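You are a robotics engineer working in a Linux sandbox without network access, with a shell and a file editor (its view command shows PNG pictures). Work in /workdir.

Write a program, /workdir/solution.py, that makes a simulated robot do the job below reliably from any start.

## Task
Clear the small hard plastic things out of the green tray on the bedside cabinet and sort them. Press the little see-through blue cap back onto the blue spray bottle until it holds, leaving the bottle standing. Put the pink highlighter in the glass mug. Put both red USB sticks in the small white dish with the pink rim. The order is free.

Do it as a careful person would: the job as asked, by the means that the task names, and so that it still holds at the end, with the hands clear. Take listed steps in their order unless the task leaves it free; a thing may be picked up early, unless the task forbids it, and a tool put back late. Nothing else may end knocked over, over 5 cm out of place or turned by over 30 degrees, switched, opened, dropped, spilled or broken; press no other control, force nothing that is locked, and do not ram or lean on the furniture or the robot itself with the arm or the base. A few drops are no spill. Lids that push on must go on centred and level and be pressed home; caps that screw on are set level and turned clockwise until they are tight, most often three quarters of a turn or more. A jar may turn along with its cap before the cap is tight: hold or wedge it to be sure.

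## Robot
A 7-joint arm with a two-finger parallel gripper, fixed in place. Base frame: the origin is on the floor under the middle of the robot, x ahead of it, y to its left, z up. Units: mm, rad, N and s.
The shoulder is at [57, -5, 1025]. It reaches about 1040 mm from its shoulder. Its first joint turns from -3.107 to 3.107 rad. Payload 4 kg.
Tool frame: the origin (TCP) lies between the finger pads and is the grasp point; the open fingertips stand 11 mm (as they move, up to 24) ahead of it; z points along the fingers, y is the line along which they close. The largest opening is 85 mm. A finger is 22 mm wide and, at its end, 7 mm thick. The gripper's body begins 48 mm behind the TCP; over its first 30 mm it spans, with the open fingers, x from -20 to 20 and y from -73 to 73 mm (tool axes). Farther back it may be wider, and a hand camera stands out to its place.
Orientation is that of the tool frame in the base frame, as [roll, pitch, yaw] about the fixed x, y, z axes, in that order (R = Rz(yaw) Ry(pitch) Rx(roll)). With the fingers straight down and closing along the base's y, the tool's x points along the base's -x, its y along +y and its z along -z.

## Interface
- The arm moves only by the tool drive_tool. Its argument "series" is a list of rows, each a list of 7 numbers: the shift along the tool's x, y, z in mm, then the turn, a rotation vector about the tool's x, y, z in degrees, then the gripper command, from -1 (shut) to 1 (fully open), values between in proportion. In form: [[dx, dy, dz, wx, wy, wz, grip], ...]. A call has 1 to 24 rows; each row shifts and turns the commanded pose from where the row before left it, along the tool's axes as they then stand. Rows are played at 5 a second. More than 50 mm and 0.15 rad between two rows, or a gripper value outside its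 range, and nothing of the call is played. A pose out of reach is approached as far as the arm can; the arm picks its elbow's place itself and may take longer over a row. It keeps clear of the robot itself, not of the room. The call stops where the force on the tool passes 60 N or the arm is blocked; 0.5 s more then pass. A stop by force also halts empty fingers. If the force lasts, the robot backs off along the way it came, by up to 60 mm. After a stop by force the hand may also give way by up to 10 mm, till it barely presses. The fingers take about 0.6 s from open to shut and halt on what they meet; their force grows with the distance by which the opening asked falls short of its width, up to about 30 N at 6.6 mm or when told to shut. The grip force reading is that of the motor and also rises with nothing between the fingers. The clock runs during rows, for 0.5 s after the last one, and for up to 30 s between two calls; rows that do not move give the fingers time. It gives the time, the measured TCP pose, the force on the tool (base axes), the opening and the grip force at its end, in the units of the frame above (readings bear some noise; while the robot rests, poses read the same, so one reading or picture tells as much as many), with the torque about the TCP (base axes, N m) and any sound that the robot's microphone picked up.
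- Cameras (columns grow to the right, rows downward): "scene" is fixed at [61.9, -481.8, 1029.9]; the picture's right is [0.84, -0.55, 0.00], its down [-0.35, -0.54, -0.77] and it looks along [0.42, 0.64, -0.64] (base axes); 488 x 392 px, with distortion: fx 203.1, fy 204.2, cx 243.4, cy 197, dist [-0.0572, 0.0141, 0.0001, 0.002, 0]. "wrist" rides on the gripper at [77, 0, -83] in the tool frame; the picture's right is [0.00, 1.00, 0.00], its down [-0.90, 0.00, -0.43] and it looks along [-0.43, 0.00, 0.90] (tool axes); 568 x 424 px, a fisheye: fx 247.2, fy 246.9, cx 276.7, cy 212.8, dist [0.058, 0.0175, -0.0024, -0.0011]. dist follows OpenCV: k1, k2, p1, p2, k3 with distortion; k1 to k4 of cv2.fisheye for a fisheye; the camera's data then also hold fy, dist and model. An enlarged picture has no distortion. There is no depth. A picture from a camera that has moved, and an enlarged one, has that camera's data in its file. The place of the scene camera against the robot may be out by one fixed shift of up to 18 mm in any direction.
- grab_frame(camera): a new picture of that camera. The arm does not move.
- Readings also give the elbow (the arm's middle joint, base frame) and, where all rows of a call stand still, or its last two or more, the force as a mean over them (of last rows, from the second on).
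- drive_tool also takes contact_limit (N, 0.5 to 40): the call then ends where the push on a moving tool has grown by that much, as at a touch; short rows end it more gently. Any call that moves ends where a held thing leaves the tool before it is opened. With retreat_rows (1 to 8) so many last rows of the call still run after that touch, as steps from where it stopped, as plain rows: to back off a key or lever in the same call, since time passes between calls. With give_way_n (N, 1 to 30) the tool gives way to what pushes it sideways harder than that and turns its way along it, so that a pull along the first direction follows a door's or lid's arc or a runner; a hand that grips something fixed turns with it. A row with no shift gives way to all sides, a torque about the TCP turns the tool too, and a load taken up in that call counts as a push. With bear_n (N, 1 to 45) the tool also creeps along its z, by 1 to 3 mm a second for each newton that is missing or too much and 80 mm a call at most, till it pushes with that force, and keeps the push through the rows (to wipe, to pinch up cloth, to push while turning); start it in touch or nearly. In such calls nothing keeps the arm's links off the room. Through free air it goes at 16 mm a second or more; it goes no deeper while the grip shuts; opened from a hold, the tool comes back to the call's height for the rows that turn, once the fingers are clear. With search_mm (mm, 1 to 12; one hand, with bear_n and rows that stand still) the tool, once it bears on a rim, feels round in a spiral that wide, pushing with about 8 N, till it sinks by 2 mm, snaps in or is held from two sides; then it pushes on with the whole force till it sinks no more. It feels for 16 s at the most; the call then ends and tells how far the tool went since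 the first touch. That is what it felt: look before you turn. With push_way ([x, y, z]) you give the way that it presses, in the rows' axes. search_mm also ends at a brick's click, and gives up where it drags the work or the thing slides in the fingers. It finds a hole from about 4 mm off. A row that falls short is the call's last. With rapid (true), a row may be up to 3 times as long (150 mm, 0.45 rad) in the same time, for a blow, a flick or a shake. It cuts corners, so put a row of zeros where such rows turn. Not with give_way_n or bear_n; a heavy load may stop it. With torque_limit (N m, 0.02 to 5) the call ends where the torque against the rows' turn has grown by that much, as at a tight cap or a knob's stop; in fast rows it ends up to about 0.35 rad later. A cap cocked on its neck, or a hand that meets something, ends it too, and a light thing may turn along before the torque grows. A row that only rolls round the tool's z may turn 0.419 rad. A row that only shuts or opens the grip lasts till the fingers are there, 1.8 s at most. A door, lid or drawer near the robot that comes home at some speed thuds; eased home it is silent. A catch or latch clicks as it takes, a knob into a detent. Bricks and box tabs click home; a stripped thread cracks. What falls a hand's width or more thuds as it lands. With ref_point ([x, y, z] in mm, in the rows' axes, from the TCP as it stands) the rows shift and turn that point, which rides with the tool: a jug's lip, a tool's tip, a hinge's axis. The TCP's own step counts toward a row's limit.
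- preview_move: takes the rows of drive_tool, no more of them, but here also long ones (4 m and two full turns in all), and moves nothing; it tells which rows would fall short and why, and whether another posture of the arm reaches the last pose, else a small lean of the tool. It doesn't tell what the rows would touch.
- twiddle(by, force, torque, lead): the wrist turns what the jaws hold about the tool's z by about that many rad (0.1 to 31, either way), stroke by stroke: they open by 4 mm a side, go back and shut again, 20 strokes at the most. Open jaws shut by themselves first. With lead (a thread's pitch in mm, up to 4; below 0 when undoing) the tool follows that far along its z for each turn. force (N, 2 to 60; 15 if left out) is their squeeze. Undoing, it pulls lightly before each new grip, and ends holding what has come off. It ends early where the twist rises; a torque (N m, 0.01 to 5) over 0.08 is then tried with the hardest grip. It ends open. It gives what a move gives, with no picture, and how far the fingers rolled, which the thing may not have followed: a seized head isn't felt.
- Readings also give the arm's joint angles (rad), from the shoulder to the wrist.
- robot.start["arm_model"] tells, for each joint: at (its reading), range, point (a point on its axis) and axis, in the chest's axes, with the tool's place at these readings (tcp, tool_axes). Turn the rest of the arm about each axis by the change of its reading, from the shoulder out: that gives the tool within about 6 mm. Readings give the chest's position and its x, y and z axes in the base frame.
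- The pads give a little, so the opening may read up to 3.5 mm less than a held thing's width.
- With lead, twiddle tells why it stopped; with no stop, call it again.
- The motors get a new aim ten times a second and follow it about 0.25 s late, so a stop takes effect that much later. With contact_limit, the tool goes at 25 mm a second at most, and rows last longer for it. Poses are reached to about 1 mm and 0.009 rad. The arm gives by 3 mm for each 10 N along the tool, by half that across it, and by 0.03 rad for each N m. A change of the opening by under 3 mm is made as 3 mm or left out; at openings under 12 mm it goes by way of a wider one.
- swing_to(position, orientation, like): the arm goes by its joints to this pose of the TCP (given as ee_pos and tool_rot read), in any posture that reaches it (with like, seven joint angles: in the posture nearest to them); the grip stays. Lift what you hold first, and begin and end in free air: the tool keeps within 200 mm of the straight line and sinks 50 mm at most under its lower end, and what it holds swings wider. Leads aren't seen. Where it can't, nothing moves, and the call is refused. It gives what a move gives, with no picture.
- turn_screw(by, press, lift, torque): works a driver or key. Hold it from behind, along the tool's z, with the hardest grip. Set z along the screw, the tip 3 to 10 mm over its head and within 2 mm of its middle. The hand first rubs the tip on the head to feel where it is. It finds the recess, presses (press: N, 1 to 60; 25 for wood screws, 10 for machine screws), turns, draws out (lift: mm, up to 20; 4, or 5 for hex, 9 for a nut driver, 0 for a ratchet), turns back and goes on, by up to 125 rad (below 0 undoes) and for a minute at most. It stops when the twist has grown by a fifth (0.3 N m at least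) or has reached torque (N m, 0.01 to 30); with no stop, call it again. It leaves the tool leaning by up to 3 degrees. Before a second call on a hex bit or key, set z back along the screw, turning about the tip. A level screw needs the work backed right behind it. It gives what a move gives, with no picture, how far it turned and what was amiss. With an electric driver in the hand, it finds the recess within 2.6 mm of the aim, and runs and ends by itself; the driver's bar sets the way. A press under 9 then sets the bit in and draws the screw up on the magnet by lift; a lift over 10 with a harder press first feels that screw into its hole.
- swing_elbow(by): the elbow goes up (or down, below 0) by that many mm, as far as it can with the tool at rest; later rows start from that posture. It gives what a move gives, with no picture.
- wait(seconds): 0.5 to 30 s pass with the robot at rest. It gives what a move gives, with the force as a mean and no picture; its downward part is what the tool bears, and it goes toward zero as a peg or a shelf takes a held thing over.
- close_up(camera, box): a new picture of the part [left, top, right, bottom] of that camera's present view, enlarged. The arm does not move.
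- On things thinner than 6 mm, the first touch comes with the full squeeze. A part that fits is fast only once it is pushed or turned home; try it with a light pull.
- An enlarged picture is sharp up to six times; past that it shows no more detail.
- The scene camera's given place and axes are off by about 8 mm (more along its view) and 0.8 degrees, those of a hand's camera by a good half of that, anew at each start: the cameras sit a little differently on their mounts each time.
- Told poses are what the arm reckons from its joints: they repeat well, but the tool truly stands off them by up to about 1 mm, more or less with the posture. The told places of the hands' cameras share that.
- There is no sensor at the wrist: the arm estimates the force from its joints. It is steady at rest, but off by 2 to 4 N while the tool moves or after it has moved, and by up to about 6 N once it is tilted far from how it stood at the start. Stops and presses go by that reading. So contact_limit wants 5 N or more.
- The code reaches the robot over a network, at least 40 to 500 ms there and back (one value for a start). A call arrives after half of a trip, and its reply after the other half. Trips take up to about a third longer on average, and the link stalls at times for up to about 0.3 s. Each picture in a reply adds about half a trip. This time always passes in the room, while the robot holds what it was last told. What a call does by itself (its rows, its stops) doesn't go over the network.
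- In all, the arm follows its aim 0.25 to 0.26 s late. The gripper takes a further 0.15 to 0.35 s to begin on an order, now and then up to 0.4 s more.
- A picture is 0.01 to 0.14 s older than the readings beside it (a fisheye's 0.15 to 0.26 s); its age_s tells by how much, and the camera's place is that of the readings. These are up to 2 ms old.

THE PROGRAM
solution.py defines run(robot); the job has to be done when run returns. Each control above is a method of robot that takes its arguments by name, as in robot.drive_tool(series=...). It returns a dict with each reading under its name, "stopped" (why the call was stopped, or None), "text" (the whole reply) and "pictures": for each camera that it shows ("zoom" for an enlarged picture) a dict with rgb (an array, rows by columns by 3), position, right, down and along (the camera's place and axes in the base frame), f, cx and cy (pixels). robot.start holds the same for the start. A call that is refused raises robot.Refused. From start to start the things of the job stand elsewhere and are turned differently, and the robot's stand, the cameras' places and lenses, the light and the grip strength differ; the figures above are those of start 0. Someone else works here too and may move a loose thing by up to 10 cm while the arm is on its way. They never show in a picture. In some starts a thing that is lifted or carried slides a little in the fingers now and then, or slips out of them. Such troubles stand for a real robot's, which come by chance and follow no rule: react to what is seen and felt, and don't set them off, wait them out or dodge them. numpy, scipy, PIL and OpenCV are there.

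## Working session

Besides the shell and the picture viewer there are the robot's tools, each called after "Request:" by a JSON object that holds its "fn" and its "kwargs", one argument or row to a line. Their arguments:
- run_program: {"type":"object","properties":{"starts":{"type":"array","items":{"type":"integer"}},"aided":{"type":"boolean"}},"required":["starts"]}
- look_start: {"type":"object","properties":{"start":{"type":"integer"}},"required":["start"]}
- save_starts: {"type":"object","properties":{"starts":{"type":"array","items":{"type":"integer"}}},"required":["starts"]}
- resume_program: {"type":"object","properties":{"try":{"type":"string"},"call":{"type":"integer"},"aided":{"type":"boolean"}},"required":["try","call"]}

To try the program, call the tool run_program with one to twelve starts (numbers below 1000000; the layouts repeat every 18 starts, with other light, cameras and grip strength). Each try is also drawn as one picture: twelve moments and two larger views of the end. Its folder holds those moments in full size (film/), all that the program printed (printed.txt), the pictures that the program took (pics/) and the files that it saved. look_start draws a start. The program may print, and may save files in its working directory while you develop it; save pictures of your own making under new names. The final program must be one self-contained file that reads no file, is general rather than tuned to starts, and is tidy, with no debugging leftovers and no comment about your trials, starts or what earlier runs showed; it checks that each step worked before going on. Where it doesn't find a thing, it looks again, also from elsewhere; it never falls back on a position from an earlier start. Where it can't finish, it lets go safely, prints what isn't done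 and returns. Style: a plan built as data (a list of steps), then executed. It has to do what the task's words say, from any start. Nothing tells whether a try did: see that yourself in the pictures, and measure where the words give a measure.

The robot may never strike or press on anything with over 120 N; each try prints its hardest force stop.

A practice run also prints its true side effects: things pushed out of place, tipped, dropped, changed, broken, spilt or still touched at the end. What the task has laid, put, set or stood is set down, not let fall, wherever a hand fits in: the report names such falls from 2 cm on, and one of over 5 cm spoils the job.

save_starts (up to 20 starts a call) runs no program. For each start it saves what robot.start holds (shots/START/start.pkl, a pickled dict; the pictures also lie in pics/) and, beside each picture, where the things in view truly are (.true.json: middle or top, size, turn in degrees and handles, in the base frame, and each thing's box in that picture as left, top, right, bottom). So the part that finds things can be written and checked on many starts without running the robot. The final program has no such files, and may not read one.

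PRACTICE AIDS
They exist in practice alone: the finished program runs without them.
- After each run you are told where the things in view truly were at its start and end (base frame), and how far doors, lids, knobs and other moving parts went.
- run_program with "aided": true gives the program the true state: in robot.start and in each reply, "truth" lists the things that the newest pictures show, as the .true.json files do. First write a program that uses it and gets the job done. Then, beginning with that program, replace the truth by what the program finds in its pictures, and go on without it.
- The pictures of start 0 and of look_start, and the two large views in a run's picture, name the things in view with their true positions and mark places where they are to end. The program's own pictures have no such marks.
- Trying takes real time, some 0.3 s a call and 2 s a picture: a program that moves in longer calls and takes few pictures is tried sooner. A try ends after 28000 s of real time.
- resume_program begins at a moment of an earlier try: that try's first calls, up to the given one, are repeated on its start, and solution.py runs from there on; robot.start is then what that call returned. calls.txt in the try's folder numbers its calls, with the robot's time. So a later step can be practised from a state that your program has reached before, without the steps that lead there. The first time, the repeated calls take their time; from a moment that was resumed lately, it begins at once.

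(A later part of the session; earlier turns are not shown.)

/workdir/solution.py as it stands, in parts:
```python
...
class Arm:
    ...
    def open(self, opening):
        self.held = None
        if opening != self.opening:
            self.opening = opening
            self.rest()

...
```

View /tmp/moved.png

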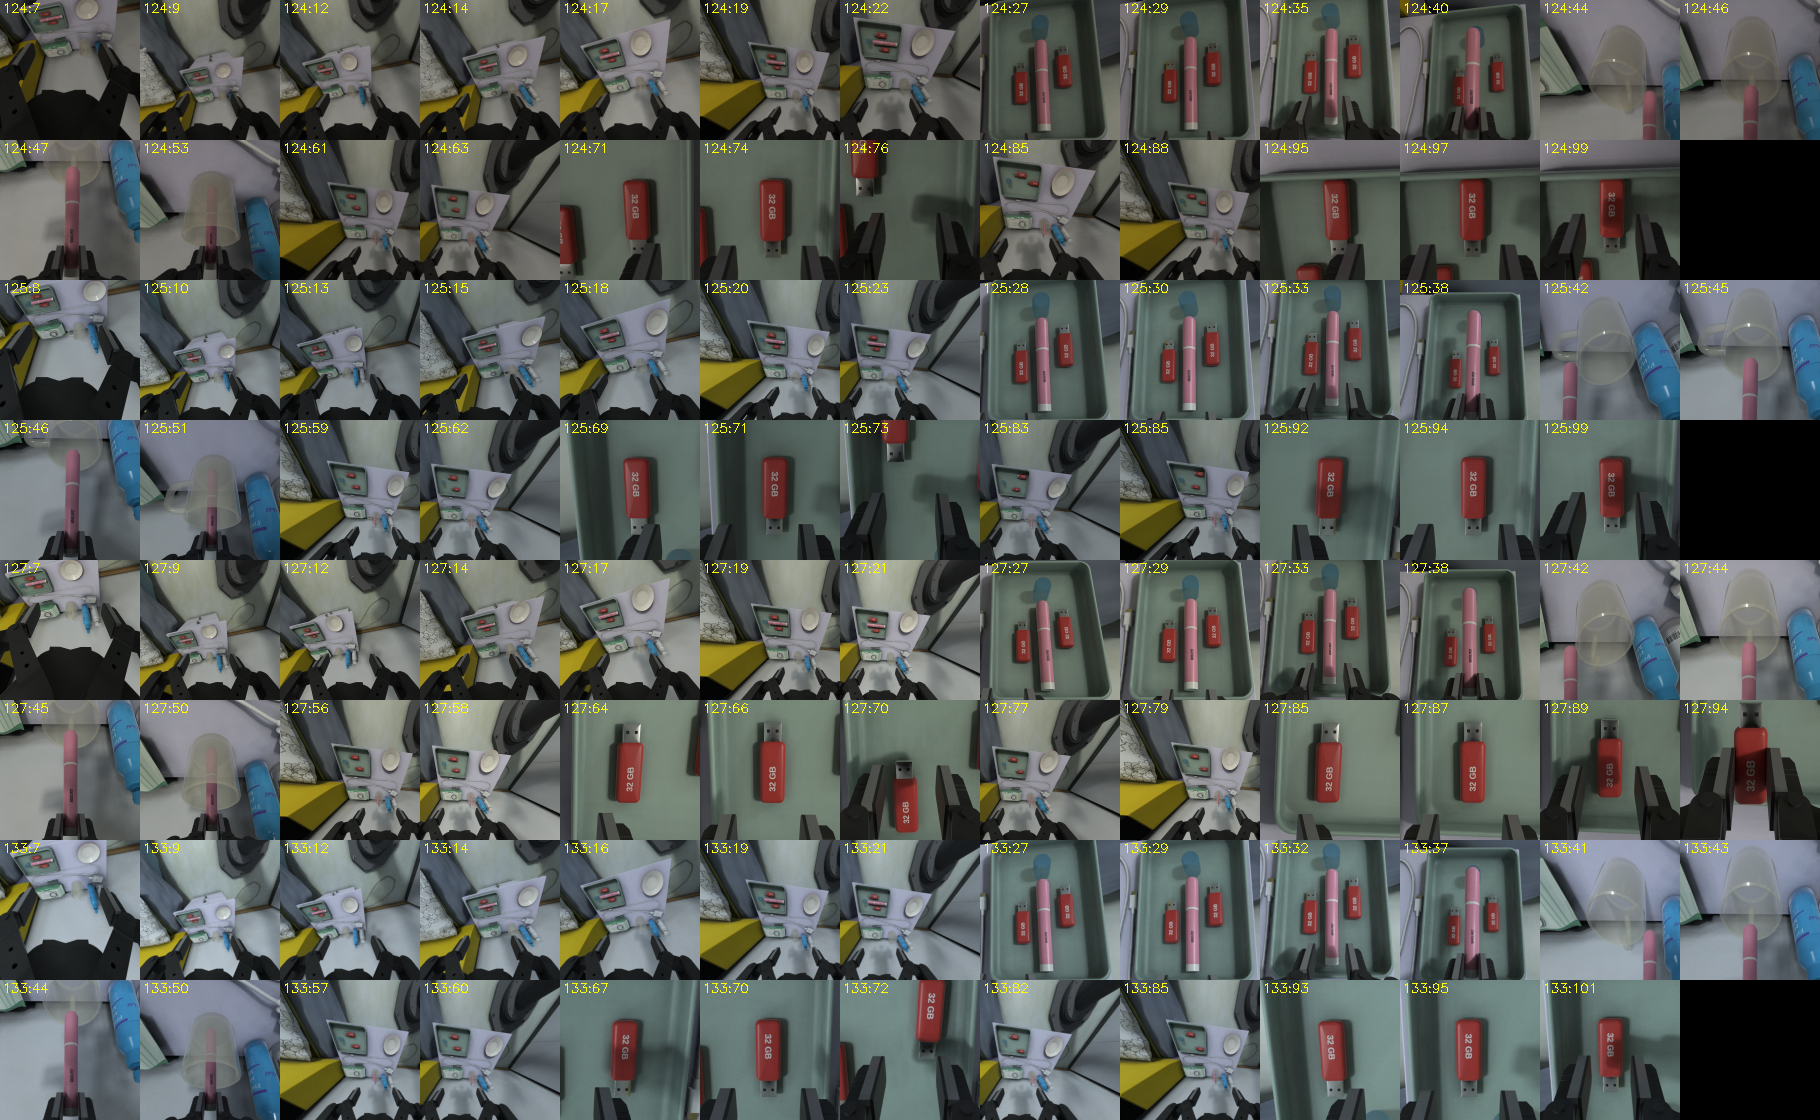

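Request:
{"fn": "run_program", "kwargs": {
  "starts": [2001,3002,4003,5004,6005,7006,8007,9008,10009,11010,12011,13012]
}}

```text
start 2001: the program ran to its end; ended at 257 s after 155 calls; force stops 0; side effects: none; picture: runs/033_start2001/film.png
truly, at the start (base frame, mm): blue spray bottle middle [710.0, 280.0, 555.0], turned 55.0 degrees; highlighter middle [697.0, -60.0, 484.0], turned -45.0 degrees; glass mug middle [763.0, 211.0, 516.0], turned 45.0 degrees; usb stick middle [693.0, -99.0, 480.0], turned -45.0 degrees; trinket dish middle [528.0, 124.0, 484.0], turned 157.0 degrees; usb stick middle [720.0, -44.0, 480.0], turned -45.0 degrees; lotion pump middle [673.0, 321.0, 613.0], slid to -0.0 (shut 0.0, open 6.0); blue spray button middle [710.0, 280.0, 650.0], slid to -0.0 (shut 0.0, open 5.0); lotion pump bottle middle [674.0, 321.0, 537.0], turned -115.0 degrees; bedside charger middle [628.0, 274.0, 485.0], turned -155.0 degrees; bedside wide usb plug middle [648.0, 233.0, 486.0], turned -155.0 degrees
truly, at the end (base frame, mm): blue spray bottle middle [709.0, 280.0, 555.0], turned 55.0 degrees; highlighter middle [760.0, 208.0, 536.0], turned -135.0 degrees; glass mug middle [763.0, 211.0, 516.0], turned 45.0 degrees; usb stick middle [535.0, 132.0, 484.0], turned -44.0 degrees; trinket dish middle [527.0, 124.0, 484.0], turned 157.0 degrees; usb stick middle [516.0, 113.0, 487.0], turned -45.0 degrees; spray cap middle [709.0, 280.0, 649.0], turned -30.0 degrees; blue spray button middle [709.0, 280.0, 650.0], slid to -0.0 (shut 0.0, open 5.0); lotion pump middle [673.0, 321.0, 613.0], slid to -0.0 (shut 0.0, open 6.0); lotion pump bottle middle [674.0, 321.0, 537.0], turned -115.0 degrees; bedside charger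 middle [628.0, 274.0, 485.0], turned -155.0 degrees; bedside wide usb plug middle [648.0, 233.0, 486.0], turned -155.0 degrees; hair tie crimp middle [843.0, 102.0, 532.0], turned -44.0 degrees; bedside charging cable middle [717.0, 90.0, 474.0]; hair tie middle [857.0, 89.0, 532.0]; wipes lid middle [878.0, 70.0, 528.0], turned to -0.0 degrees (shut 0.0, open 150.0)
truly, parts that move: lotion pump slides from 0 (shut) to 6 (open) mm: -0 at the start, -0 to -0 on the way, -0 at the end; blue spray button slides from 0 (shut) to 5 (open) mm: -0 at the start, -0 to -0 on the way, -0 at the end; clipper lever turns from 0 (shut) to 40 (open) degrees: -0 at the start, -0 to -0 on the way, -0 at the end; wipes lid turns from 0 (shut) to 150 (open) degrees: -0 at the start, -0 to -0 on the way, -0 at the end; upper inner bedside drawer slides from 0 (shut) to 226 (open) mm: 0 at the start, 0 to 0 on the way, 0 at the end
All done.

start 3002: the program ran to its end; ended at 377 s after 200 calls; force stops 0; side effects: none; picture: runs/033_start3002/film.png
truly, at the start (base frame, mm): blue spray bottle middle [674.0, 316.0, 555.0], turned 55.0 degrees; highlighter middle [661.0, -24.0, 484.0], turned -45.0 degrees; glass mug middle [727.0, 247.0, 516.0], turned 45.0 degrees; usb stick middle [658.0, -63.0, 480.0], turned -45.0 degrees; trinket dish middle [490.0, 156.0, 484.0], turned -37.0 degrees; usb stick middle [684.0, -8.0, 480.0], turned -45.0 degrees; blue spray button middle [674.0, 316.0, 650.0], slid to -0.0 (shut 0.0, open 5.0); lotion pump middle [638.0, 356.0, 613.0], slid to -0.0 (shut 0.0, open 6.0); bedside charging cable middle [682.0, 126.0, 474.0]; bedside wide usb plug middle [612.0, 268.0, 486.0], turned -155.0 degrees; lotion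 pump bottle middle [638.0, 356.0, 537.0], turned -115.0 degrees; bedside charger middle [593.0, 310.0, 485.0], turned -155.0 degrees; hair tie middle [822.0, 124.0, 532.0]; small tray middle [679.0, -42.0, 484.0], turned -45.0 degrees
truly, at the end (base frame, mm): blue spray bottle middle [675.0, 316.0, 555.0], turned 56.0 degrees; highlighter middle [725.0, 244.0, 536.0], turned -133.0 degrees; glass mug middle [727.0, 247.0, 516.0], turned 45.0 degrees; usb stick middle [481.0, 144.0, 487.0], turned -41.0 degrees; trinket dish middle [489.0, 157.0, 484.0], turned -37.0 degrees; usb stick middle [498.0, 165.0, 484.0], turned -42.0 degrees; spray cap middle [675.0, 316.0, 649.0], turned -29.0 degrees; blue spray button middle [675.0, 316.0, 650.0], slid to -0.0 (shut 0.0, open 5.0); lotion pump middle [638.0, 356.0, 613.0], slid to -0.0 (shut 0.0, open 6.0); lotion pump bottle middle [638.0, 356.0, 537.0], turned -115.0 degrees; bedside charger middle [593.0, 310.0, 485.0], turned -155.0 degrees; bedside wide usb plug middle [612.0, 268.0, 486.0], turned -155.0 degrees; hair tie crimp middle [808.0, 137.0, 532.0], turned -44.0 degrees; bedside charging cable middle [682.0, 126.0, 474.0]; hair tie middle [822.0, 124.0, 532.0]; wipes lid middle [843.0, 105.0, 528.0], turned to -0.0 degrees (shut 0.0, open 150.0)
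truly, parts that move: blue spray button slides from 0 (shut) to 5 (open) mm: -0 at the start, -0 to -0 on the way, -0 at the end; lotion pump slides from 0 (shut) to 6 (open) mm: -0 at the start, -0 to -0 on the way, -0 at the end; clipper lever turns from 0 (shut) to 40 (open) degrees: -0 at the start, -0 to -0 on the way, -0 at the end; wipes lid turns from 0 (shut) to 150 (open) degrees: -0 at the start, -0 to -0 on the way, -0 at the end; upper inner bedside drawer slides from 0 (shut) to 226 (open) mm: 0 at the start, 0 to 0 on the way, 0 at the end
Setback: the USB stick is no longer where it was.
The USB stick lies too tight to be grasped and is slid aside.
All done.

start 4003: the program ran to its end; ended at 251 s after 148 calls; force stops 0; side effects: none; picture: runs/033_start4003/film.png
truly, at the start (base frame, mm): blue spray bottle middle [674.0, 245.0, 555.0], turned 55.0 degrees; highlighter middle [661.0, -95.0, 484.0], turned -45.0 degrees; glass mug middle [727.0, 176.0, 516.0], turned 45.0 degrees; usb stick middle [658.0, -134.0, 480.0], turned -45.0 degrees; trinket dish middle [489.0, 77.0, 484.0], turned 111.0 degrees; usb stick middle [685.0, -79.0, 480.0], turned -45.0 degrees
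truly, at the end (base frame, mm): blue spray bottle middle [674.0, 244.0, 555.0], turned 55.0 degrees; highlighter middle [723.0, 174.0, 536.0], turned -129.0 degrees; glass mug middle [727.0, 176.0, 516.0], turned 45.0 degrees; usb stick middle [478.0, 65.0, 487.0], turned -49.0 degrees; trinket dish middle [489.0, 77.0, 484.0], turned 111.0 degrees; usb stick middle [497.0, 84.0, 484.0], turned -40.0 degrees; spray cap middle [674.0, 244.0, 649.0], turned -28.0 degrees; blue spray button middle [674.0, 244.0, 650.0], slid to -0.0 (shut 0.0, open 5.0); lotion pump middle [638.0, 286.0, 613.0], slid to -0.0 (shut 0.0, open 6.0); lotion pump bottle middle [638.0, 285.0, 537.0], turned -115.0 degrees; bedside charger middle [593.0, 239.0, 485.0], turned -155.0 degrees; bedside wide usb plug middle [612.0, 198.0, 486.0], turned -155.0 degrees; hair tie crimp middle [808.0, 67.0, 532.0], turned -44.0 degrees; bedside charging cable middle [682.0, 55.0, 474.0]; hair tie middle [822.0, 53.0, 532.0]; wipes lid middle [843.0, 34.0, 528.0], turned to -0.0 degrees (shut 0.0, open 150.0)
truly, parts that move: blue spray button slides from 0 (shut) to 5 (open) mm: -0 at the start, -0 to -0 on the way, -0 at the end; lotion pump slides from 0 (shut) to 6 (open) mm: -0 at the start, -0 to -0 on the way, -0 at the end; clipper lever turns from 0 (shut) to 40 (open) degrees: -0 at the start, -0 to -0 on the way, -0 at the end; wipes lid turns from 0 (shut) to 150 (open) degrees: -0 at the start, -0 to -0 on the way, -0 at the end; upper inner bedside drawer slides from 0 (shut) to 226 (open) mm: 0 at the start, 0 to 0 on the way, 0 at the end
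All done.

start 5004: the program ran to its end; ended at 272 s after 147 calls; force stops 0; side effects: none; picture: runs/033_start5004/film.png
truly, at the start (base frame, mm): blue spray bottle middle [745.0, 245.0, 555.0], turned 55.0 degrees; highlighter middle [732.0, -95.0, 484.0], turned -45.0 degrees; glass mug middle [798.0, 176.0, 516.0], turned 45.0 degrees; usb stick middle [728.0, -134.0, 480.0], turned -45.0 degrees; trinket dish middle [536.0, 99.0, 484.0], turned -11.0 degrees; usb stick middle [755.0, -79.0, 480.0], turned -45.0 degrees
truly, at the end (base frame, mm): blue spray bottle middle [745.0, 245.0, 555.0], turned 55.0 degrees; highlighter middle [795.0, 173.0, 536.0], turned -133.0 degrees; glass mug middle [798.0, 176.0, 516.0], turned 45.0 degrees; usb stick middle [545.0, 105.0, 484.0], turned -62.0 degrees; trinket dish middle [535.0, 99.0, 484.0], turned -10.0 degrees; usb stick middle [526.0, 90.0, 484.0], turned -48.0 degrees; spray cap middle [745.0, 245.0, 649.0], turned -17.0 degrees; blue spray button middle [745.0, 245.0, 650.0], slid to -0.0 (shut 0.0, open 5.0); lotion pump middle [708.0, 286.0, 613.0], slid to -0.0 (shut 0.0, open 6.0); lotion pump bottle middle [709.0, 285.0, 537.0], turned -115.0 degrees; bedside charger middle [664.0, 239.0, 485.0], turned -155.0 degrees; bedside wide usb plug middle [683.0, 198.0, 486.0], turned -155.0 degrees; hair tie crimp middle [878.0, 67.0, 532.0], turned -44.0 degrees; bedside charging cable middle [753.0, 55.0, 474.0]; hair tie middle [893.0, 53.0, 532.0]; wipes lid middle [914.0, 34.0, 528.0], turned to -0.0 degrees (shut 0.0, open 150.0)
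truly, parts that move: blue spray button slides from 0 (shut) to 5 (open) mm: -0 at the start, -0 to -0 on the way, -0 at the end; lotion pump slides from 0 (shut) to 6 (open) mm: -0 at the start, -0 to -0 on the way, -0 at the end; clipper lever turns from 0 (shut) to 40 (open) degrees: -0 at the start, -0 to -0 on the way, -0 at the end; wipes lid turns from 0 (shut) to 150 (open) degrees: -0 at the start, -0 to -0 on the way, -0 at the end; upper inner bedside drawer slides from 0 (shut) to 226 (open) mm: 0 at the start, 0 to 0 on the way, 0 at the end
All done.

start 6005: the program ran to its end; ended at 322 s after 201 calls; force stops 0; side effects: none; picture: runs/033_start6005/film.png
truly, at the start (base frame, mm): blue spray bottle middle [710.0, 280.0, 555.0], turned 55.0 degrees; highlighter middle [697.0, -60.0, 484.0], turned -45.0 degrees; glass mug middle [763.0, 211.0, 516.0], turned 45.0 degrees; usb stick middle [693.0, -99.0, 480.0], turned -45.0 degrees; trinket dish middle [544.0, 50.0, 484.0], turned 45.0 degrees; usb stick middle [720.0, -44.0, 480.0], turned -45.0 degrees; spray cap middle [753.0, -116.0, 489.0], turned -45.0 degrees; small tray middle [714.0, -77.0, 484.0], turned -45.0 degrees
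truly, at the end (base frame, mm): blue spray bottle middle [710.0, 280.0, 555.0], turned 55.0 degrees; highlighter middle [759.0, 208.0, 536.0], turned -135.0 degrees; glass mug middle [763.0, 211.0, 516.0], turned 45.0 degrees; usb stick middle [536.0, 41.0, 484.0], turned -50.0 degrees; trinket dish middle [544.0, 50.0, 484.0], turned 45.0 degrees; usb stick middle [554.0, 54.0, 484.0], turned -64.0 degrees; spray cap middle [710.0, 280.0, 649.0], turned -17.0 degrees; blue spray button middle [710.0, 280.0, 650.0], slid to -0.0 (shut 0.0, open 5.0); lotion pump middle [673.0, 321.0, 613.0], slid to -0.0 (shut 0.0, open 6.0); lotion pump bottle middle [674.0, 321.0, 537.0], turned -115.0 degrees; bedside charger middle [628.0, 274.0, 485.0], turned -155.0 degrees; bedside wide usb plug middle [648.0, 233.0, 486.0], turned -155.0 degrees; hair tie crimp middle [843.0, 102.0, 532.0], turned -44.0 degrees; bedside charging cable middle [717.0, 90.0, 474.0]; hair tie middle [857.0, 89.0, 532.0]; wipes lid middle [878.0, 70.0, 528.0], turned to -0.0 degrees (shut 0.0, open 150.0)
truly, parts that move: blue spray button slides from 0 (shut) to 5 (open) mm: -0 at the start, -0 to -0 on the way, -0 at the end; lotion pump slides from 0 (shut) to 6 (open) mm: -0 at the start, -0 to -0 on the way, -0 at the end; clipper lever turns from 0 (shut) to 40 (open) degrees: -0 at the start, -0 to -0 on the way, -0 at the end; wipes lid turns from 0 (shut) to 150 (open) degrees: -0 at the start, -0 to -0 on the way, -0 at the end; upper inner bedside drawer slides from 0 (shut) to 226 (open) mm: 0 at the start, 0 to 0 on the way, 0 at the end
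Setback: the highlighter slipped out of the fingers.
Setback: the highlighter slipped out of the fingers.
All done.

start 7006: the program ran to its end; ended at 256 s after 153 calls; force stops 0; side effects: none; picture: runs/033_start7006/film.png
truly, at the start (base frame, mm): blue spray bottle middle [639.0, 280.0, 555.0], turned 55.0 degrees; highlighter middle [626.0, -60.0, 484.0], turned -45.0 degrees; glass mug middle [692.0, 211.0, 516.0], turned 45.0 degrees; usb stick middle [622.0, -99.0, 480.0], turned -45.0 degrees; trinket dish middle [421.0, 141.0, 484.0], turned 148.0 degrees; usb stick middle [649.0, -44.0, 480.0], turned -45.0 degrees; spray cap middle [682.0, -116.0, 489.0], turned -45.0 degrees; small tray middle [643.0, -78.0, 484.0], turned -45.0 degrees; bedside phone plug middle [715.0, -26.0, 475.0], turned 45.0 degrees; bedside charging cable middle [647.0, 90.0, 474.0]; clipper lever middle [736.0, 52.0, 480.0], turned to -0.0 degrees (shut 0.0, open 40.0); nail clipper middle [737.0, 51.0, 476.0], turned -42.0 degrees
truly, at the end (base frame, mm): blue spray bottle middle [638.0, 280.0, 555.0], turned 55.0 degrees; highlighter middle [689.0, 209.0, 536.0], turned -139.0 degrees; glass mug middle [692.0, 211.0, 516.0], turned 45.0 degrees; usb stick middle [410.0, 129.0, 487.0], turned -45.0 degrees; trinket dish middle [421.0, 141.0, 484.0], turned 148.0 degrees; usb stick middle [431.0, 149.0, 486.0], turned -44.0 degrees; spray cap middle [638.0, 280.0, 649.0], turned -16.0 degrees; blue spray button middle [638.0, 280.0, 650.0], slid to -0.0 (shut 0.0, open 5.0); lotion pump middle [602.0, 321.0, 613.0], slid to -0.0 (shut 0.0, open 6.0); lotion pump bottle middle [603.0, 321.0, 537.0], turned -115.0 degrees; bedside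 charger middle [558.0, 274.0, 485.0], turned -155.0 degrees; bedside wide usb plug middle [577.0, 233.0, 486.0], turned -155.0 degrees; hair tie crimp middle [772.0, 102.0, 532.0], turned -44.0 degrees; bedside charging cable middle [647.0, 90.0, 474.0]; hair tie middle [786.0, 89.0, 532.0]; wipes lid middle [808.0, 70.0, 528.0], turned to -0.0 degrees (shut 0.0, open 150.0)
truly, parts that move: clipper lever turns from 0 (shut) to 40 (open) degrees: -0 at the start, -0 to -0 on the way, -0 at the end; blue spray button slides from 0 (shut) to 5 (open) mm: -0 at the start, -0 to -0 on the way, -0 at the end; lotion pump slides from 0 (shut) to 6 (open) mm: -0 at the start, -0 to -0 on the way, -0 at the end; wipes lid turns from 0 (shut) to 150 (open) degrees: -0 at the start, -0 to -0 on the way, -0 at the end; upper inner bedside drawer slides from 0 (shut) to 226 (open) mm: 0 at the start, 0 to 0 on the way, 0 at the end
All done.

start 8007: the program ran to its end; ended at 256 s after 150 calls; force stops 0; side effects: none; picture: runs/033_start8007/film.png
truly, at the start (base frame, mm): blue spray bottle middle [639.0, 280.0, 555.0], turned 55.0 degrees; highlighter middle [626.0, -60.0, 484.0], turned -45.0 degrees; glass mug middle [692.0, 211.0, 516.0], turned 45.0 degrees; usb stick middle [622.0, -99.0, 480.0], turned -45.0 degrees; trinket dish middle [490.0, 87.0, 484.0], turned -55.0 degrees; usb stick middle [649.0, -44.0, 480.0], turned -45.0 degrees; spray cap middle [682.0, -116.0, 489.0], turned -45.0 degrees; small tray middle [643.0, -78.0, 484.0], turned -45.0 degrees
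truly, at the end (base frame, mm): blue spray bottle middle [639.0, 281.0, 555.0], turned 55.0 degrees; highlighter middle [689.0, 209.0, 536.0], turned -135.0 degrees; glass mug middle [692.0, 211.0, 516.0], turned 45.0 degrees; usb stick middle [479.0, 77.0, 487.0], turned -45.0 degrees; trinket dish middle [489.0, 88.0, 484.0], turned -56.0 degrees; usb stick middle [498.0, 96.0, 484.0], turned -47.0 degrees; spray cap middle [639.0, 281.0, 649.0], turned -30.0 degrees; blue spray button middle [639.0, 281.0, 650.0], slid to -0.0 (shut 0.0, open 5.0); lotion pump middle [602.0, 321.0, 613.0], slid to -0.0 (shut 0.0, open 6.0); lotion pump bottle middle [603.0, 321.0, 537.0], turned -115.0 degrees; bedside charger middle [558.0, 274.0, 485.0], turned -155.0 degrees; bedside wide usb plug middle [577.0, 233.0, 486.0], turned -155.0 degrees; hair tie crimp middle [772.0, 102.0, 532.0], turned -44.0 degrees; bedside charging cable middle [647.0, 90.0, 474.0]; hair tie middle [786.0, 89.0, 532.0]; wipes lid middle [808.0, 70.0, 528.0], turned to -0.0 degrees (shut 0.0, open 150.0)
truly, parts that move: blue spray button slides from 0 (shut) to 5 (open) mm: -0 at the start, -0 to -0 on the way, -0 at the end; lotion pump slides from 0 (shut) to 6 (open) mm: -0 at the start, -0 to -0 on the way, -0 at the end; clipper lever turns from 0 (shut) to 40 (open) degrees: -0 at the start, -0 to -0 on the way, -0 at the end; wipes lid turns from 0 (shut) to 150 (open) degrees: -0 at the start, -0 to -0 on the way, -0 at the end; upper inner bedside drawer slides from 0 (shut) to 226 (open) mm: 0 at the start, 0 to 0 on the way, 0 at the end
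All done.

start 9008: the program ran to its end; ended at 353 s after 177 calls; force stops 0; side effects: none; picture: runs/033_start9008/film.png
truly, at the start (base frame, mm): blue spray bottle middle [639.0, 210.0, 555.0], turned 55.0 degrees; highlighter middle [626.0, -131.0, 484.0], turned -45.0 degrees; glass mug middle [692.0, 141.0, 516.0], turned 45.0 degrees; usb stick middle [622.0, -169.0, 480.0], turned -45.0 degrees; trinket dish middle [437.0, 60.0, 484.0], turned -9.0 degrees; usb stick middle [649.0, -114.0, 480.0], turned -45.0 degrees; blue spray button middle [639.0, 210.0, 650.0], slid to -0.0 (shut 0.0, open 5.0); lotion pump middle [602.0, 250.0, 613.0], slid to -0.0 (shut 0.0, open 6.0); lotion pump bottle middle [603.0, 250.0, 537.0], turned -115.0 degrees; bedside charger middle [558.0, 203.0, 485.0], turned -155.0 degrees; bedside wide usb plug middle [577.0, 162.0, 486.0], turned -155.0 degrees; bedside socket switch middle [444.0, 422.0, 1046.0], turned to 5.0 degrees (shut -5.0, open 5.0); bedside charging cable middle [647.0, 19.0, 474.0]; hair tie middle [786.0, 18.0, 532.0]; clipper lever middle [736.0, -19.0, 480.0], turned to -0.0 degrees (shut 0.0, open 40.0); nail clipper middle [737.0, -20.0, 476.0], turned -42.0 degrees
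truly, at the end (base frame, mm): blue spray bottle middle [639.0, 209.0, 555.0], turned 54.0 degrees; highlighter middle [688.0, 137.0, 536.0], turned -137.0 degrees; glass mug middle [692.0, 141.0, 516.0], turned 45.0 degrees; usb stick middle [430.0, 48.0, 486.0], turned -27.0 degrees; trinket dish middle [436.0, 60.0, 484.0], turned -10.0 degrees; usb stick middle [446.0, 68.0, 484.0], turned -44.0 degrees; spray cap middle [639.0, 209.0, 649.0], turned -16.0 degrees; blue spray button middle [639.0, 209.0, 650.0], slid to -0.0 (shut 0.0, open 5.0); lotion pump middle [602.0, 250.0, 613.0], slid to -0.0 (shut 0.0, open 6.0); lotion pump bottle middle [603.0, 250.0, 537.0], turned -115.0 degrees; bedside charger middle [558.0, 203.0, 485.0], turned -155.0 degrees; bedside wide usb plug middle [577.0, 162.0, 486.0], turned -155.0 degrees; hair tie crimp middle [772.0, 31.0, 532.0], turned -44.0 degrees; bedside charging cable middle [647.0, 19.0, 474.0]; hair tie middle [786.0, 18.0, 532.0]; wipes lid middle [808.0, -1.0, 528.0], turned to -0.0 degrees (shut 0.0, open 150.0)
truly, parts that move: blue spray button slides from 0 (shut) to 5 (open) mm: -0 at the start, -0 to -0 on the way, -0 at the end; lotion pump slides from 0 (shut) to 6 (open) mm: -0 at the start, -0 to -0 on the way, -0 at the end; bedside socket switch turns from -5 (shut) to 5 (open) degrees: 5 at the start, 5 to 5 on the way, 5 at the end; clipper lever turns from 0 (shut) to 40 (open) degrees: -0 at the start, -0 to -0 on the way, -0 at the end; wipes lid turns from 0 (shut) to 150 (open) degrees: -0 at the start, -0 to -0 on the way, -0 at the end; upper inner bedside drawer slides from 0 (shut) to 226 (open) mm: 0 at the start, 0 to 0 on the way, 0 at the end
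Setback: the USB stick is no longer where it was.
All done.

start 10009: the program ran to its end; ended at 230 s after 144 calls; force stops 0; side effects: none; picture: runs/033_start10009/film.png
truly, at the start (base frame, mm): blue spray bottle middle [710.0, 210.0, 555.0], turned 55.0 degrees; highlighter middle [697.0, -131.0, 484.0], turned -45.0 degrees; glass mug middle [763.0, 141.0, 516.0], turned 45.0 degrees; usb stick middle [693.0, -169.0, 480.0], turned -45.0 degrees; trinket dish middle [529.0, -10.0, 484.0], turned -138.0 degrees; usb stick middle [720.0, -114.0, 480.0], turned -45.0 degrees; bedside socket switch middle [515.0, 422.0, 1046.0], turned to 5.0 degrees (shut -5.0, open 5.0); lotion pump middle [673.0, 250.0, 613.0], slid to -0.0 (shut 0.0, open 6.0); blue spray button middle [710.0, 210.0, 650.0], slid to -0.0 (shut 0.0, open 5.0); lotion pump bottle middle [674.0, 250.0, 537.0], turned -115.0 degrees; bedside charger middle [629.0, 203.0, 485.0], turned -155.0 degrees; bedside wide usb plug middle [648.0, 162.0, 486.0], turned -155.0 degrees
truly, at the end (base frame, mm): blue spray bottle middle [709.0, 209.0, 555.0], turned 55.0 degrees; highlighter middle [759.0, 138.0, 536.0], turned -134.0 degrees; glass mug middle [763.0, 141.0, 516.0], turned 45.0 degrees; usb stick middle [519.0, -19.0, 484.0], turned -49.0 degrees; trinket dish middle [528.0, -10.0, 484.0], turned -139.0 degrees; usb stick middle [539.0, -3.0, 486.0], turned -59.0 degrees; spray cap middle [709.0, 209.0, 649.0], turned -28.0 degrees; blue spray button middle [709.0, 209.0, 650.0], slid to -0.0 (shut 0.0, open 5.0); lotion pump middle [673.0, 250.0, 613.0], slid to -0.0 (shut 0.0, open 6.0); lotion pump bottle middle [674.0, 250.0, 537.0], turned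 -115.0 degrees; bedside charger middle [629.0, 203.0, 485.0], turned -155.0 degrees; bedside wide usb plug middle [648.0, 162.0, 486.0], turned -155.0 degrees; hair tie crimp middle [843.0, 31.0, 532.0], turned -44.0 degrees; bedside charging cable middle [717.0, 19.0, 474.0]; hair tie middle [857.0, 18.0, 532.0]; wipes lid middle [878.0, -1.0, 528.0], turned to -0.0 degrees (shut 0.0, open 150.0)
truly, parts that move: bedside socket switch turns from -5 (shut) to 5 (open) degrees: 5 at the start, 5 to 5 on the way, 5 at the end; lotion pump slides from 0 (shut) to 6 (open) mm: -0 at the start, -0 to -0 on the way, -0 at the end; blue spray button slides from 0 (shut) to 5 (open) mm: -0 at the start, -0 to -0 on the way, -0 at the end; clipper lever turns from 0 (shut) to 40 (open) degrees: -0 at the start, -0 to -0 on the way, -0 at the end; wipes lid turns from 0 (shut) to 150 (open) degrees: -0 at the start, -0 to -0 on the way, -0 at the end; upper inner bedside drawer slides from 0 (shut) to 226 (open) mm: 0 at the start, 0 to 0 on the way, 0 at the end
All done.

start 11010: the program ran to its end; ended at 313 s after 163 calls; force stops 0; side effects: none; picture: runs/033_start11010/film.png
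truly, at the start (base frame, mm): blue spray bottle middle [639.0, 280.0, 555.0], turned 55.0 degrees; highlighter middle [626.0, -60.0, 484.0], turned -45.0 degrees; glass mug middle [692.0, 211.0, 516.0], turned 45.0 degrees; usb stick middle [622.0, -99.0, 480.0], turned -45.0 degrees; trinket dish middle [463.0, 98.0, 484.0], turned -55.0 degrees; usb stick middle [649.0, -44.0, 480.0], turned -45.0 degrees; spray cap middle [682.0, -117.0, 489.0], turned -45.0 degrees; small tray middle [643.0, -78.0, 484.0], turned -45.0 degrees; bedside phone plug middle [715.0, -27.0, 475.0], turned 45.0 degrees
truly, at the end (base frame, mm): blue spray bottle middle [639.0, 280.0, 555.0], turned 55.0 degrees; highlighter middle [689.0, 208.0, 536.0], turned -131.0 degrees; glass mug middle [692.0, 211.0, 516.0], turned 45.0 degrees; usb stick middle [472.0, 107.0, 484.0], turned -48.0 degrees; trinket dish middle [462.0, 99.0, 484.0], turned -56.0 degrees; usb stick middle [458.0, 90.0, 484.0], turned -33.0 degrees; spray cap middle [639.0, 280.0, 649.0], turned -30.0 degrees; blue spray button middle [639.0, 280.0, 650.0], slid to -0.0 (shut 0.0, open 5.0); lotion pump middle [602.0, 321.0, 613.0], slid to -0.0 (shut 0.0, open 6.0); lotion pump bottle middle [603.0, 320.0, 537.0], turned -115.0 degrees; bedside charger middle [558.0, 274.0, 485.0], turned -155.0 degrees; bedside wide usb plug middle [577.0, 233.0, 486.0], turned -155.0 degrees; hair tie crimp middle [772.0, 102.0, 532.0], turned -44.0 degrees; bedside charging cable middle [647.0, 90.0, 474.0]; hair tie middle [786.0, 88.0, 532.0]; wipes lid middle [808.0, 69.0, 528.0], turned to -0.0 degrees (shut 0.0, open 150.0)
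truly, parts that move: blue spray button slides from 0 (shut) to 5 (open) mm: -0 at the start, -0 to -0 on the way, -0 at the end; lotion pump slides from 0 (shut) to 6 (open) mm: -0 at the start, -0 to -0 on the way, -0 at the end; clipper lever turns from 0 (shut) to 40 (open) degrees: -0 at the start, -0 to -0 on the way, -0 at the end; wipes lid turns from 0 (shut) to 150 (open) degrees: -0 at the start, -0 to -0 on the way, -0 at the end; upper inner bedside drawer slides from 0 (shut) to 226 (open) mm: 0 at the start, 0 to 0 on the way, 0 at the end
Setback: the USB stick is no longer where it was.
All done.

start 12011: the program ran to its end; ended at 271 s after 150 calls; force stops 0; side effects: none; picture: runs/033_start12011/film.png
truly, at the start (base frame, mm): blue spray bottle middle [639.0, 210.0, 555.0], turned 55.0 degrees; highlighter middle [626.0, -131.0, 484.0], turned -45.0 degrees; glass mug middle [692.0, 141.0, 516.0], turned 45.0 degrees; usb stick middle [622.0, -169.0, 480.0], turned -45.0 degrees; trinket dish middle [448.0, 24.0, 484.0], turned -94.0 degrees; usb stick middle [649.0, -114.0, 480.0], turned -45.0 degrees; lotion pump middle [602.0, 250.0, 613.0], slid to -0.0 (shut 0.0, open 6.0); blue spray button middle [639.0, 210.0, 650.0], slid to -0.0 (shut 0.0, open 5.0); bedside socket switch middle [444.0, 422.0, 1046.0], turned to 5.0 degrees (shut -5.0, open 5.0); lotion pump bottle middle [603.0, 250.0, 537.0], turned -115.0 degrees; bedside charger middle [558.0, 203.0, 485.0], turned -155.0 degrees; bedside wide usb plug middle [577.0, 162.0, 486.0], turned -155.0 degrees
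truly, at the end (base frame, mm): blue spray bottle middle [639.0, 210.0, 555.0], turned 55.0 degrees; highlighter middle [687.0, 137.0, 536.0], turned -133.0 degrees; glass mug middle [692.0, 141.0, 516.0], turned 45.0 degrees; usb stick middle [438.0, 13.0, 486.0], turned -47.0 degrees; trinket dish middle [447.0, 24.0, 484.0], turned -94.0 degrees; usb stick middle [457.0, 32.0, 485.0], turned -43.0 degrees; spray cap middle [639.0, 210.0, 649.0], turned -15.0 degrees; blue spray button middle [639.0, 210.0, 650.0], slid to -0.0 (shut 0.0, open 5.0); lotion pump middle [602.0, 250.0, 613.0], slid to -0.0 (shut 0.0, open 6.0); lotion pump bottle middle [603.0, 250.0, 537.0], turned -115.0 degrees; bedside charger middle [558.0, 203.0, 485.0], turned -155.0 degrees; bedside wide usb plug middle [577.0, 162.0, 486.0], turned -155.0 degrees; hair tie crimp middle [772.0, 31.0, 532.0], turned -44.0 degrees; bedside charging cable middle [647.0, 19.0, 474.0]; hair tie middle [786.0, 18.0, 532.0]; wipes lid middle [808.0, -1.0, 528.0], turned to -0.0 degrees (shut 0.0, open 150.0)
truly, parts that move: lotion pump slides from 0 (shut) to 6 (open) mm: -0 at the start, -0 to -0 on the way, -0 at the end; blue spray button slides from 0 (shut) to 5 (open) mm: -0 at the start, -0 to -0 on the way, -0 at the end; bedside socket switch turns from -5 (shut) to 5 (open) degrees: 5 at the start, 5 to 5 on the way, 5 at the end; clipper lever turns from 0 (shut) to 40 (open) degrees: -0 at the start, -0 to -0 on the way, -0 at the end; wipes lid turns from 0 (shut) to 150 (open) degrees: -0 at the start, -0 to -0 on the way, -0 at the end; upper inner bedside drawer slides from 0 (shut) to 226 (open) mm: 0 at the start, 0 to 0 on the way, 0 at the end
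All done.

start 13012: the program ran to its end; ended at 267 s after 154 calls; force stops 0; side effects: none; picture: runs/033_start13012/film.png
truly, at the start (base frame, mm): blue spray bottle middle [639.0, 280.0, 555.0], turned 55.0 degrees; highlighter middle [626.0, -60.0, 484.0], turned -45.0 degrees; glass mug middle [692.0, 211.0, 516.0], turned 45.0 degrees; usb stick middle [622.0, -99.0, 480.0], turned -45.0 degrees; trinket dish middle [483.0, 60.0, 484.0], turned -171.0 degrees; usb stick middle [649.0, -44.0, 480.0], turned -45.0 degrees; lotion pump middle [602.0, 321.0, 613.0], slid to -0.0 (shut 0.0, open 6.0); blue spray button middle [639.0, 280.0, 650.0], slid to -0.0 (shut 0.0, open 5.0); lotion pump bottle middle [603.0, 321.0, 537.0], turned -115.0 degrees; bedside charger middle [558.0, 274.0, 485.0], turned -155.0 degrees; bedside wide usb plug middle [577.0, 233.0, 486.0], turned -155.0 degrees
truly, at the end (base frame, mm): blue spray bottle middle [639.0, 280.0, 555.0], turned 55.0 degrees; highlighter middle [689.0, 208.0, 536.0], turned -134.0 degrees; glass mug middle [692.0, 211.0, 516.0], turned 45.0 degrees; usb stick middle [472.0, 47.0, 487.0], turned -44.0 degrees; trinket dish middle [483.0, 60.0, 484.0], turned -171.0 degrees; usb stick middle [492.0, 68.0, 484.0], turned -45.0 degrees; spray cap middle [639.0, 280.0, 649.0], turned -30.0 degrees; blue spray button middle [639.0, 280.0, 650.0], slid to -0.0 (shut 0.0, open 5.0); lotion pump middle [602.0, 321.0, 613.0], slid to -0.0 (shut 0.0, open 6.0); lotion pump bottle middle [603.0, 321.0, 537.0], turned -115.0 degrees; bedside charger middle [558.0, 274.0, 485.0], turned -155.0 degrees; bedside wide usb plug middle [577.0, 233.0, 486.0], turned -155.0 degrees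; hair tie crimp middle [772.0, 102.0, 532.0], turned -44.0 degrees; bedside charging cable middle [647.0, 90.0, 474.0]; hair tie middle [786.0, 89.0, 532.0]; wipes lid middle [808.0, 70.0, 528.0], turned to -0.0 degrees (shut 0.0, open 150.0)
truly, parts that move: lotion pump slides from 0 (shut) to 6 (open) mm: -0 at the start, -0 to -0 on the way, -0 at the end; blue spray button slides from 0 (shut) to 5 (open) mm: -0 at the start, -0 to -0 on the way, -0 at the end; clipper lever turns from 0 (shut) to 40 (open) degrees: -0 at the start, -0 to -0 on the way, -0 at the end; wipes lid turns from 0 (shut) to 150 (open) degrees: -0 at the start, -0 to -0 on the way, -0 at the end; upper inner bedside drawer slides from 0 (shut) to 226 (open) mm: 0 at the start, 0 to 0 on the way, 0 at the end
All done.
```

View /workdir/runs/033_start6005/film.png

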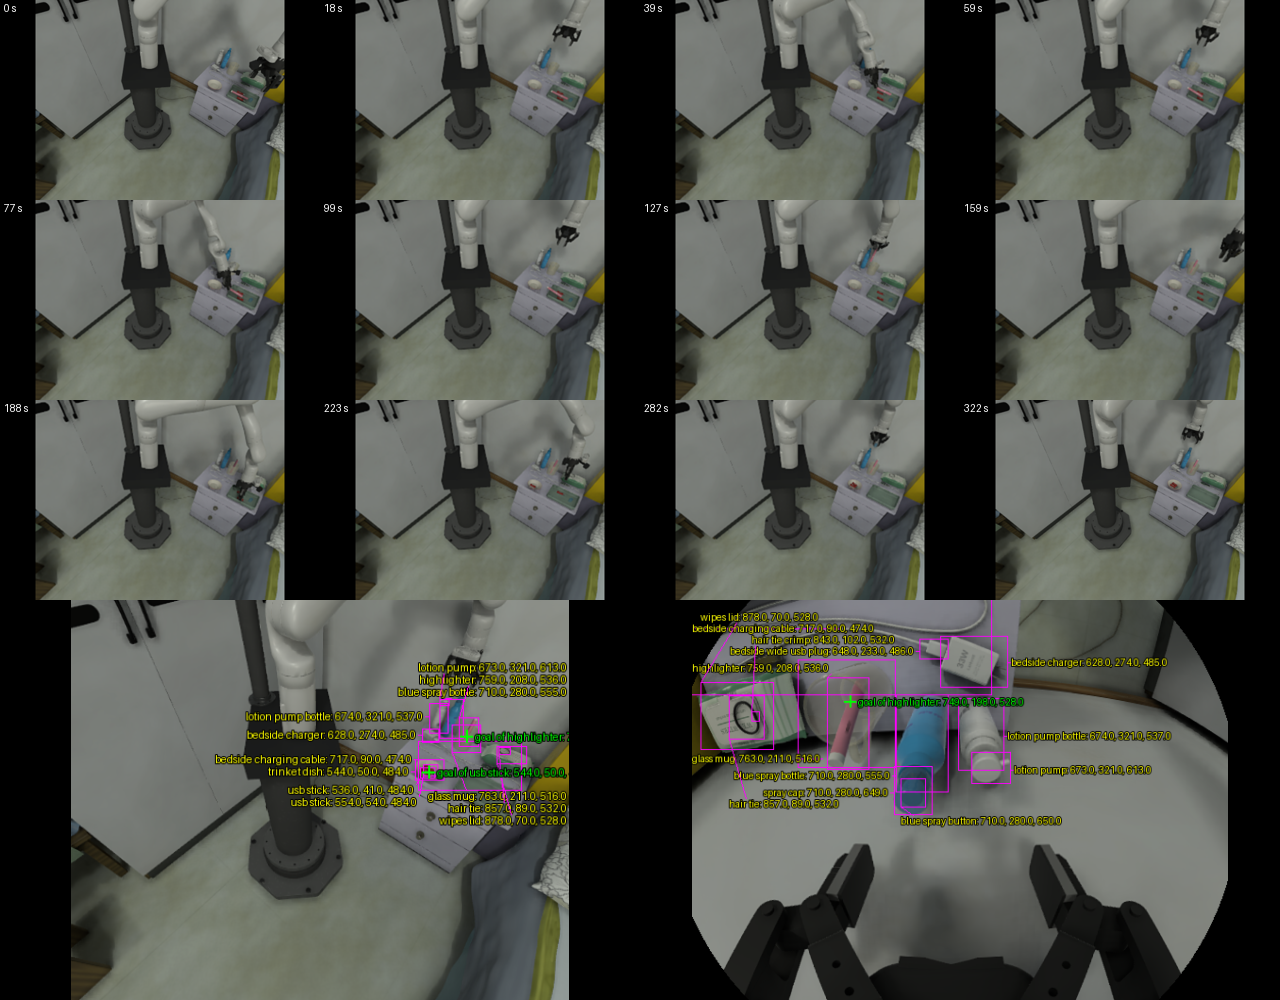

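```bash
cd /workdir && cmp solution.py dev/final_v3.py && cmp solution.py runs/033_start6005/solution.py && echo same && python3 - <<'E'
import glob,re
for d in sorted(glob.glob('runs/033_*')):
    L=[l.split()[-1] for l in open(d+'/calls.txt') if l.strip() and l.split()[0].isdigit()]
    s=''.join('c' if x=='close_up' else 'd' for x in L)
    print(d,[len(m) for m in re.findall('d+',s)][-6:])
E
cat runs/03[23]_*/printed.txt | sort | uniq -c
```

```text
same
runs/033_start10009 [1, 1, 16, 1, 1, 1]
runs/033_start11010 [1, 1, 12, 1, 1, 1]
runs/033_start12011 [1, 1, 15, 1, 1, 1]
runs/033_start13012 [1, 1, 15, 1, 1, 1]
runs/033_start2001 [1, 1, 16, 1, 1, 1]
runs/033_start3002 [1, 1, 14, 1, 1, 1]
runs/033_start4003 [1, 1, 13, 1, 1, 1]
runs/033_start5004 [1, 1, 15, 1, 1, 1]
runs/033_start6005 [1, 2, 15, 1, 1, 1]
runs/033_start7006 [1, 1, 15, 1, 1, 1]
runs/033_start8007 [1, 1, 15, 1, 2, 1]
runs/033_start9008 [1, 4, 23, 1, 1, 1]
     24 All done.
      7 Setback: the USB stick is no longer where it was.
      2 Setback: the highlighter slipped out of the fingers.
      1 The USB stick lies too tight to be grasped and is slid aside.
```

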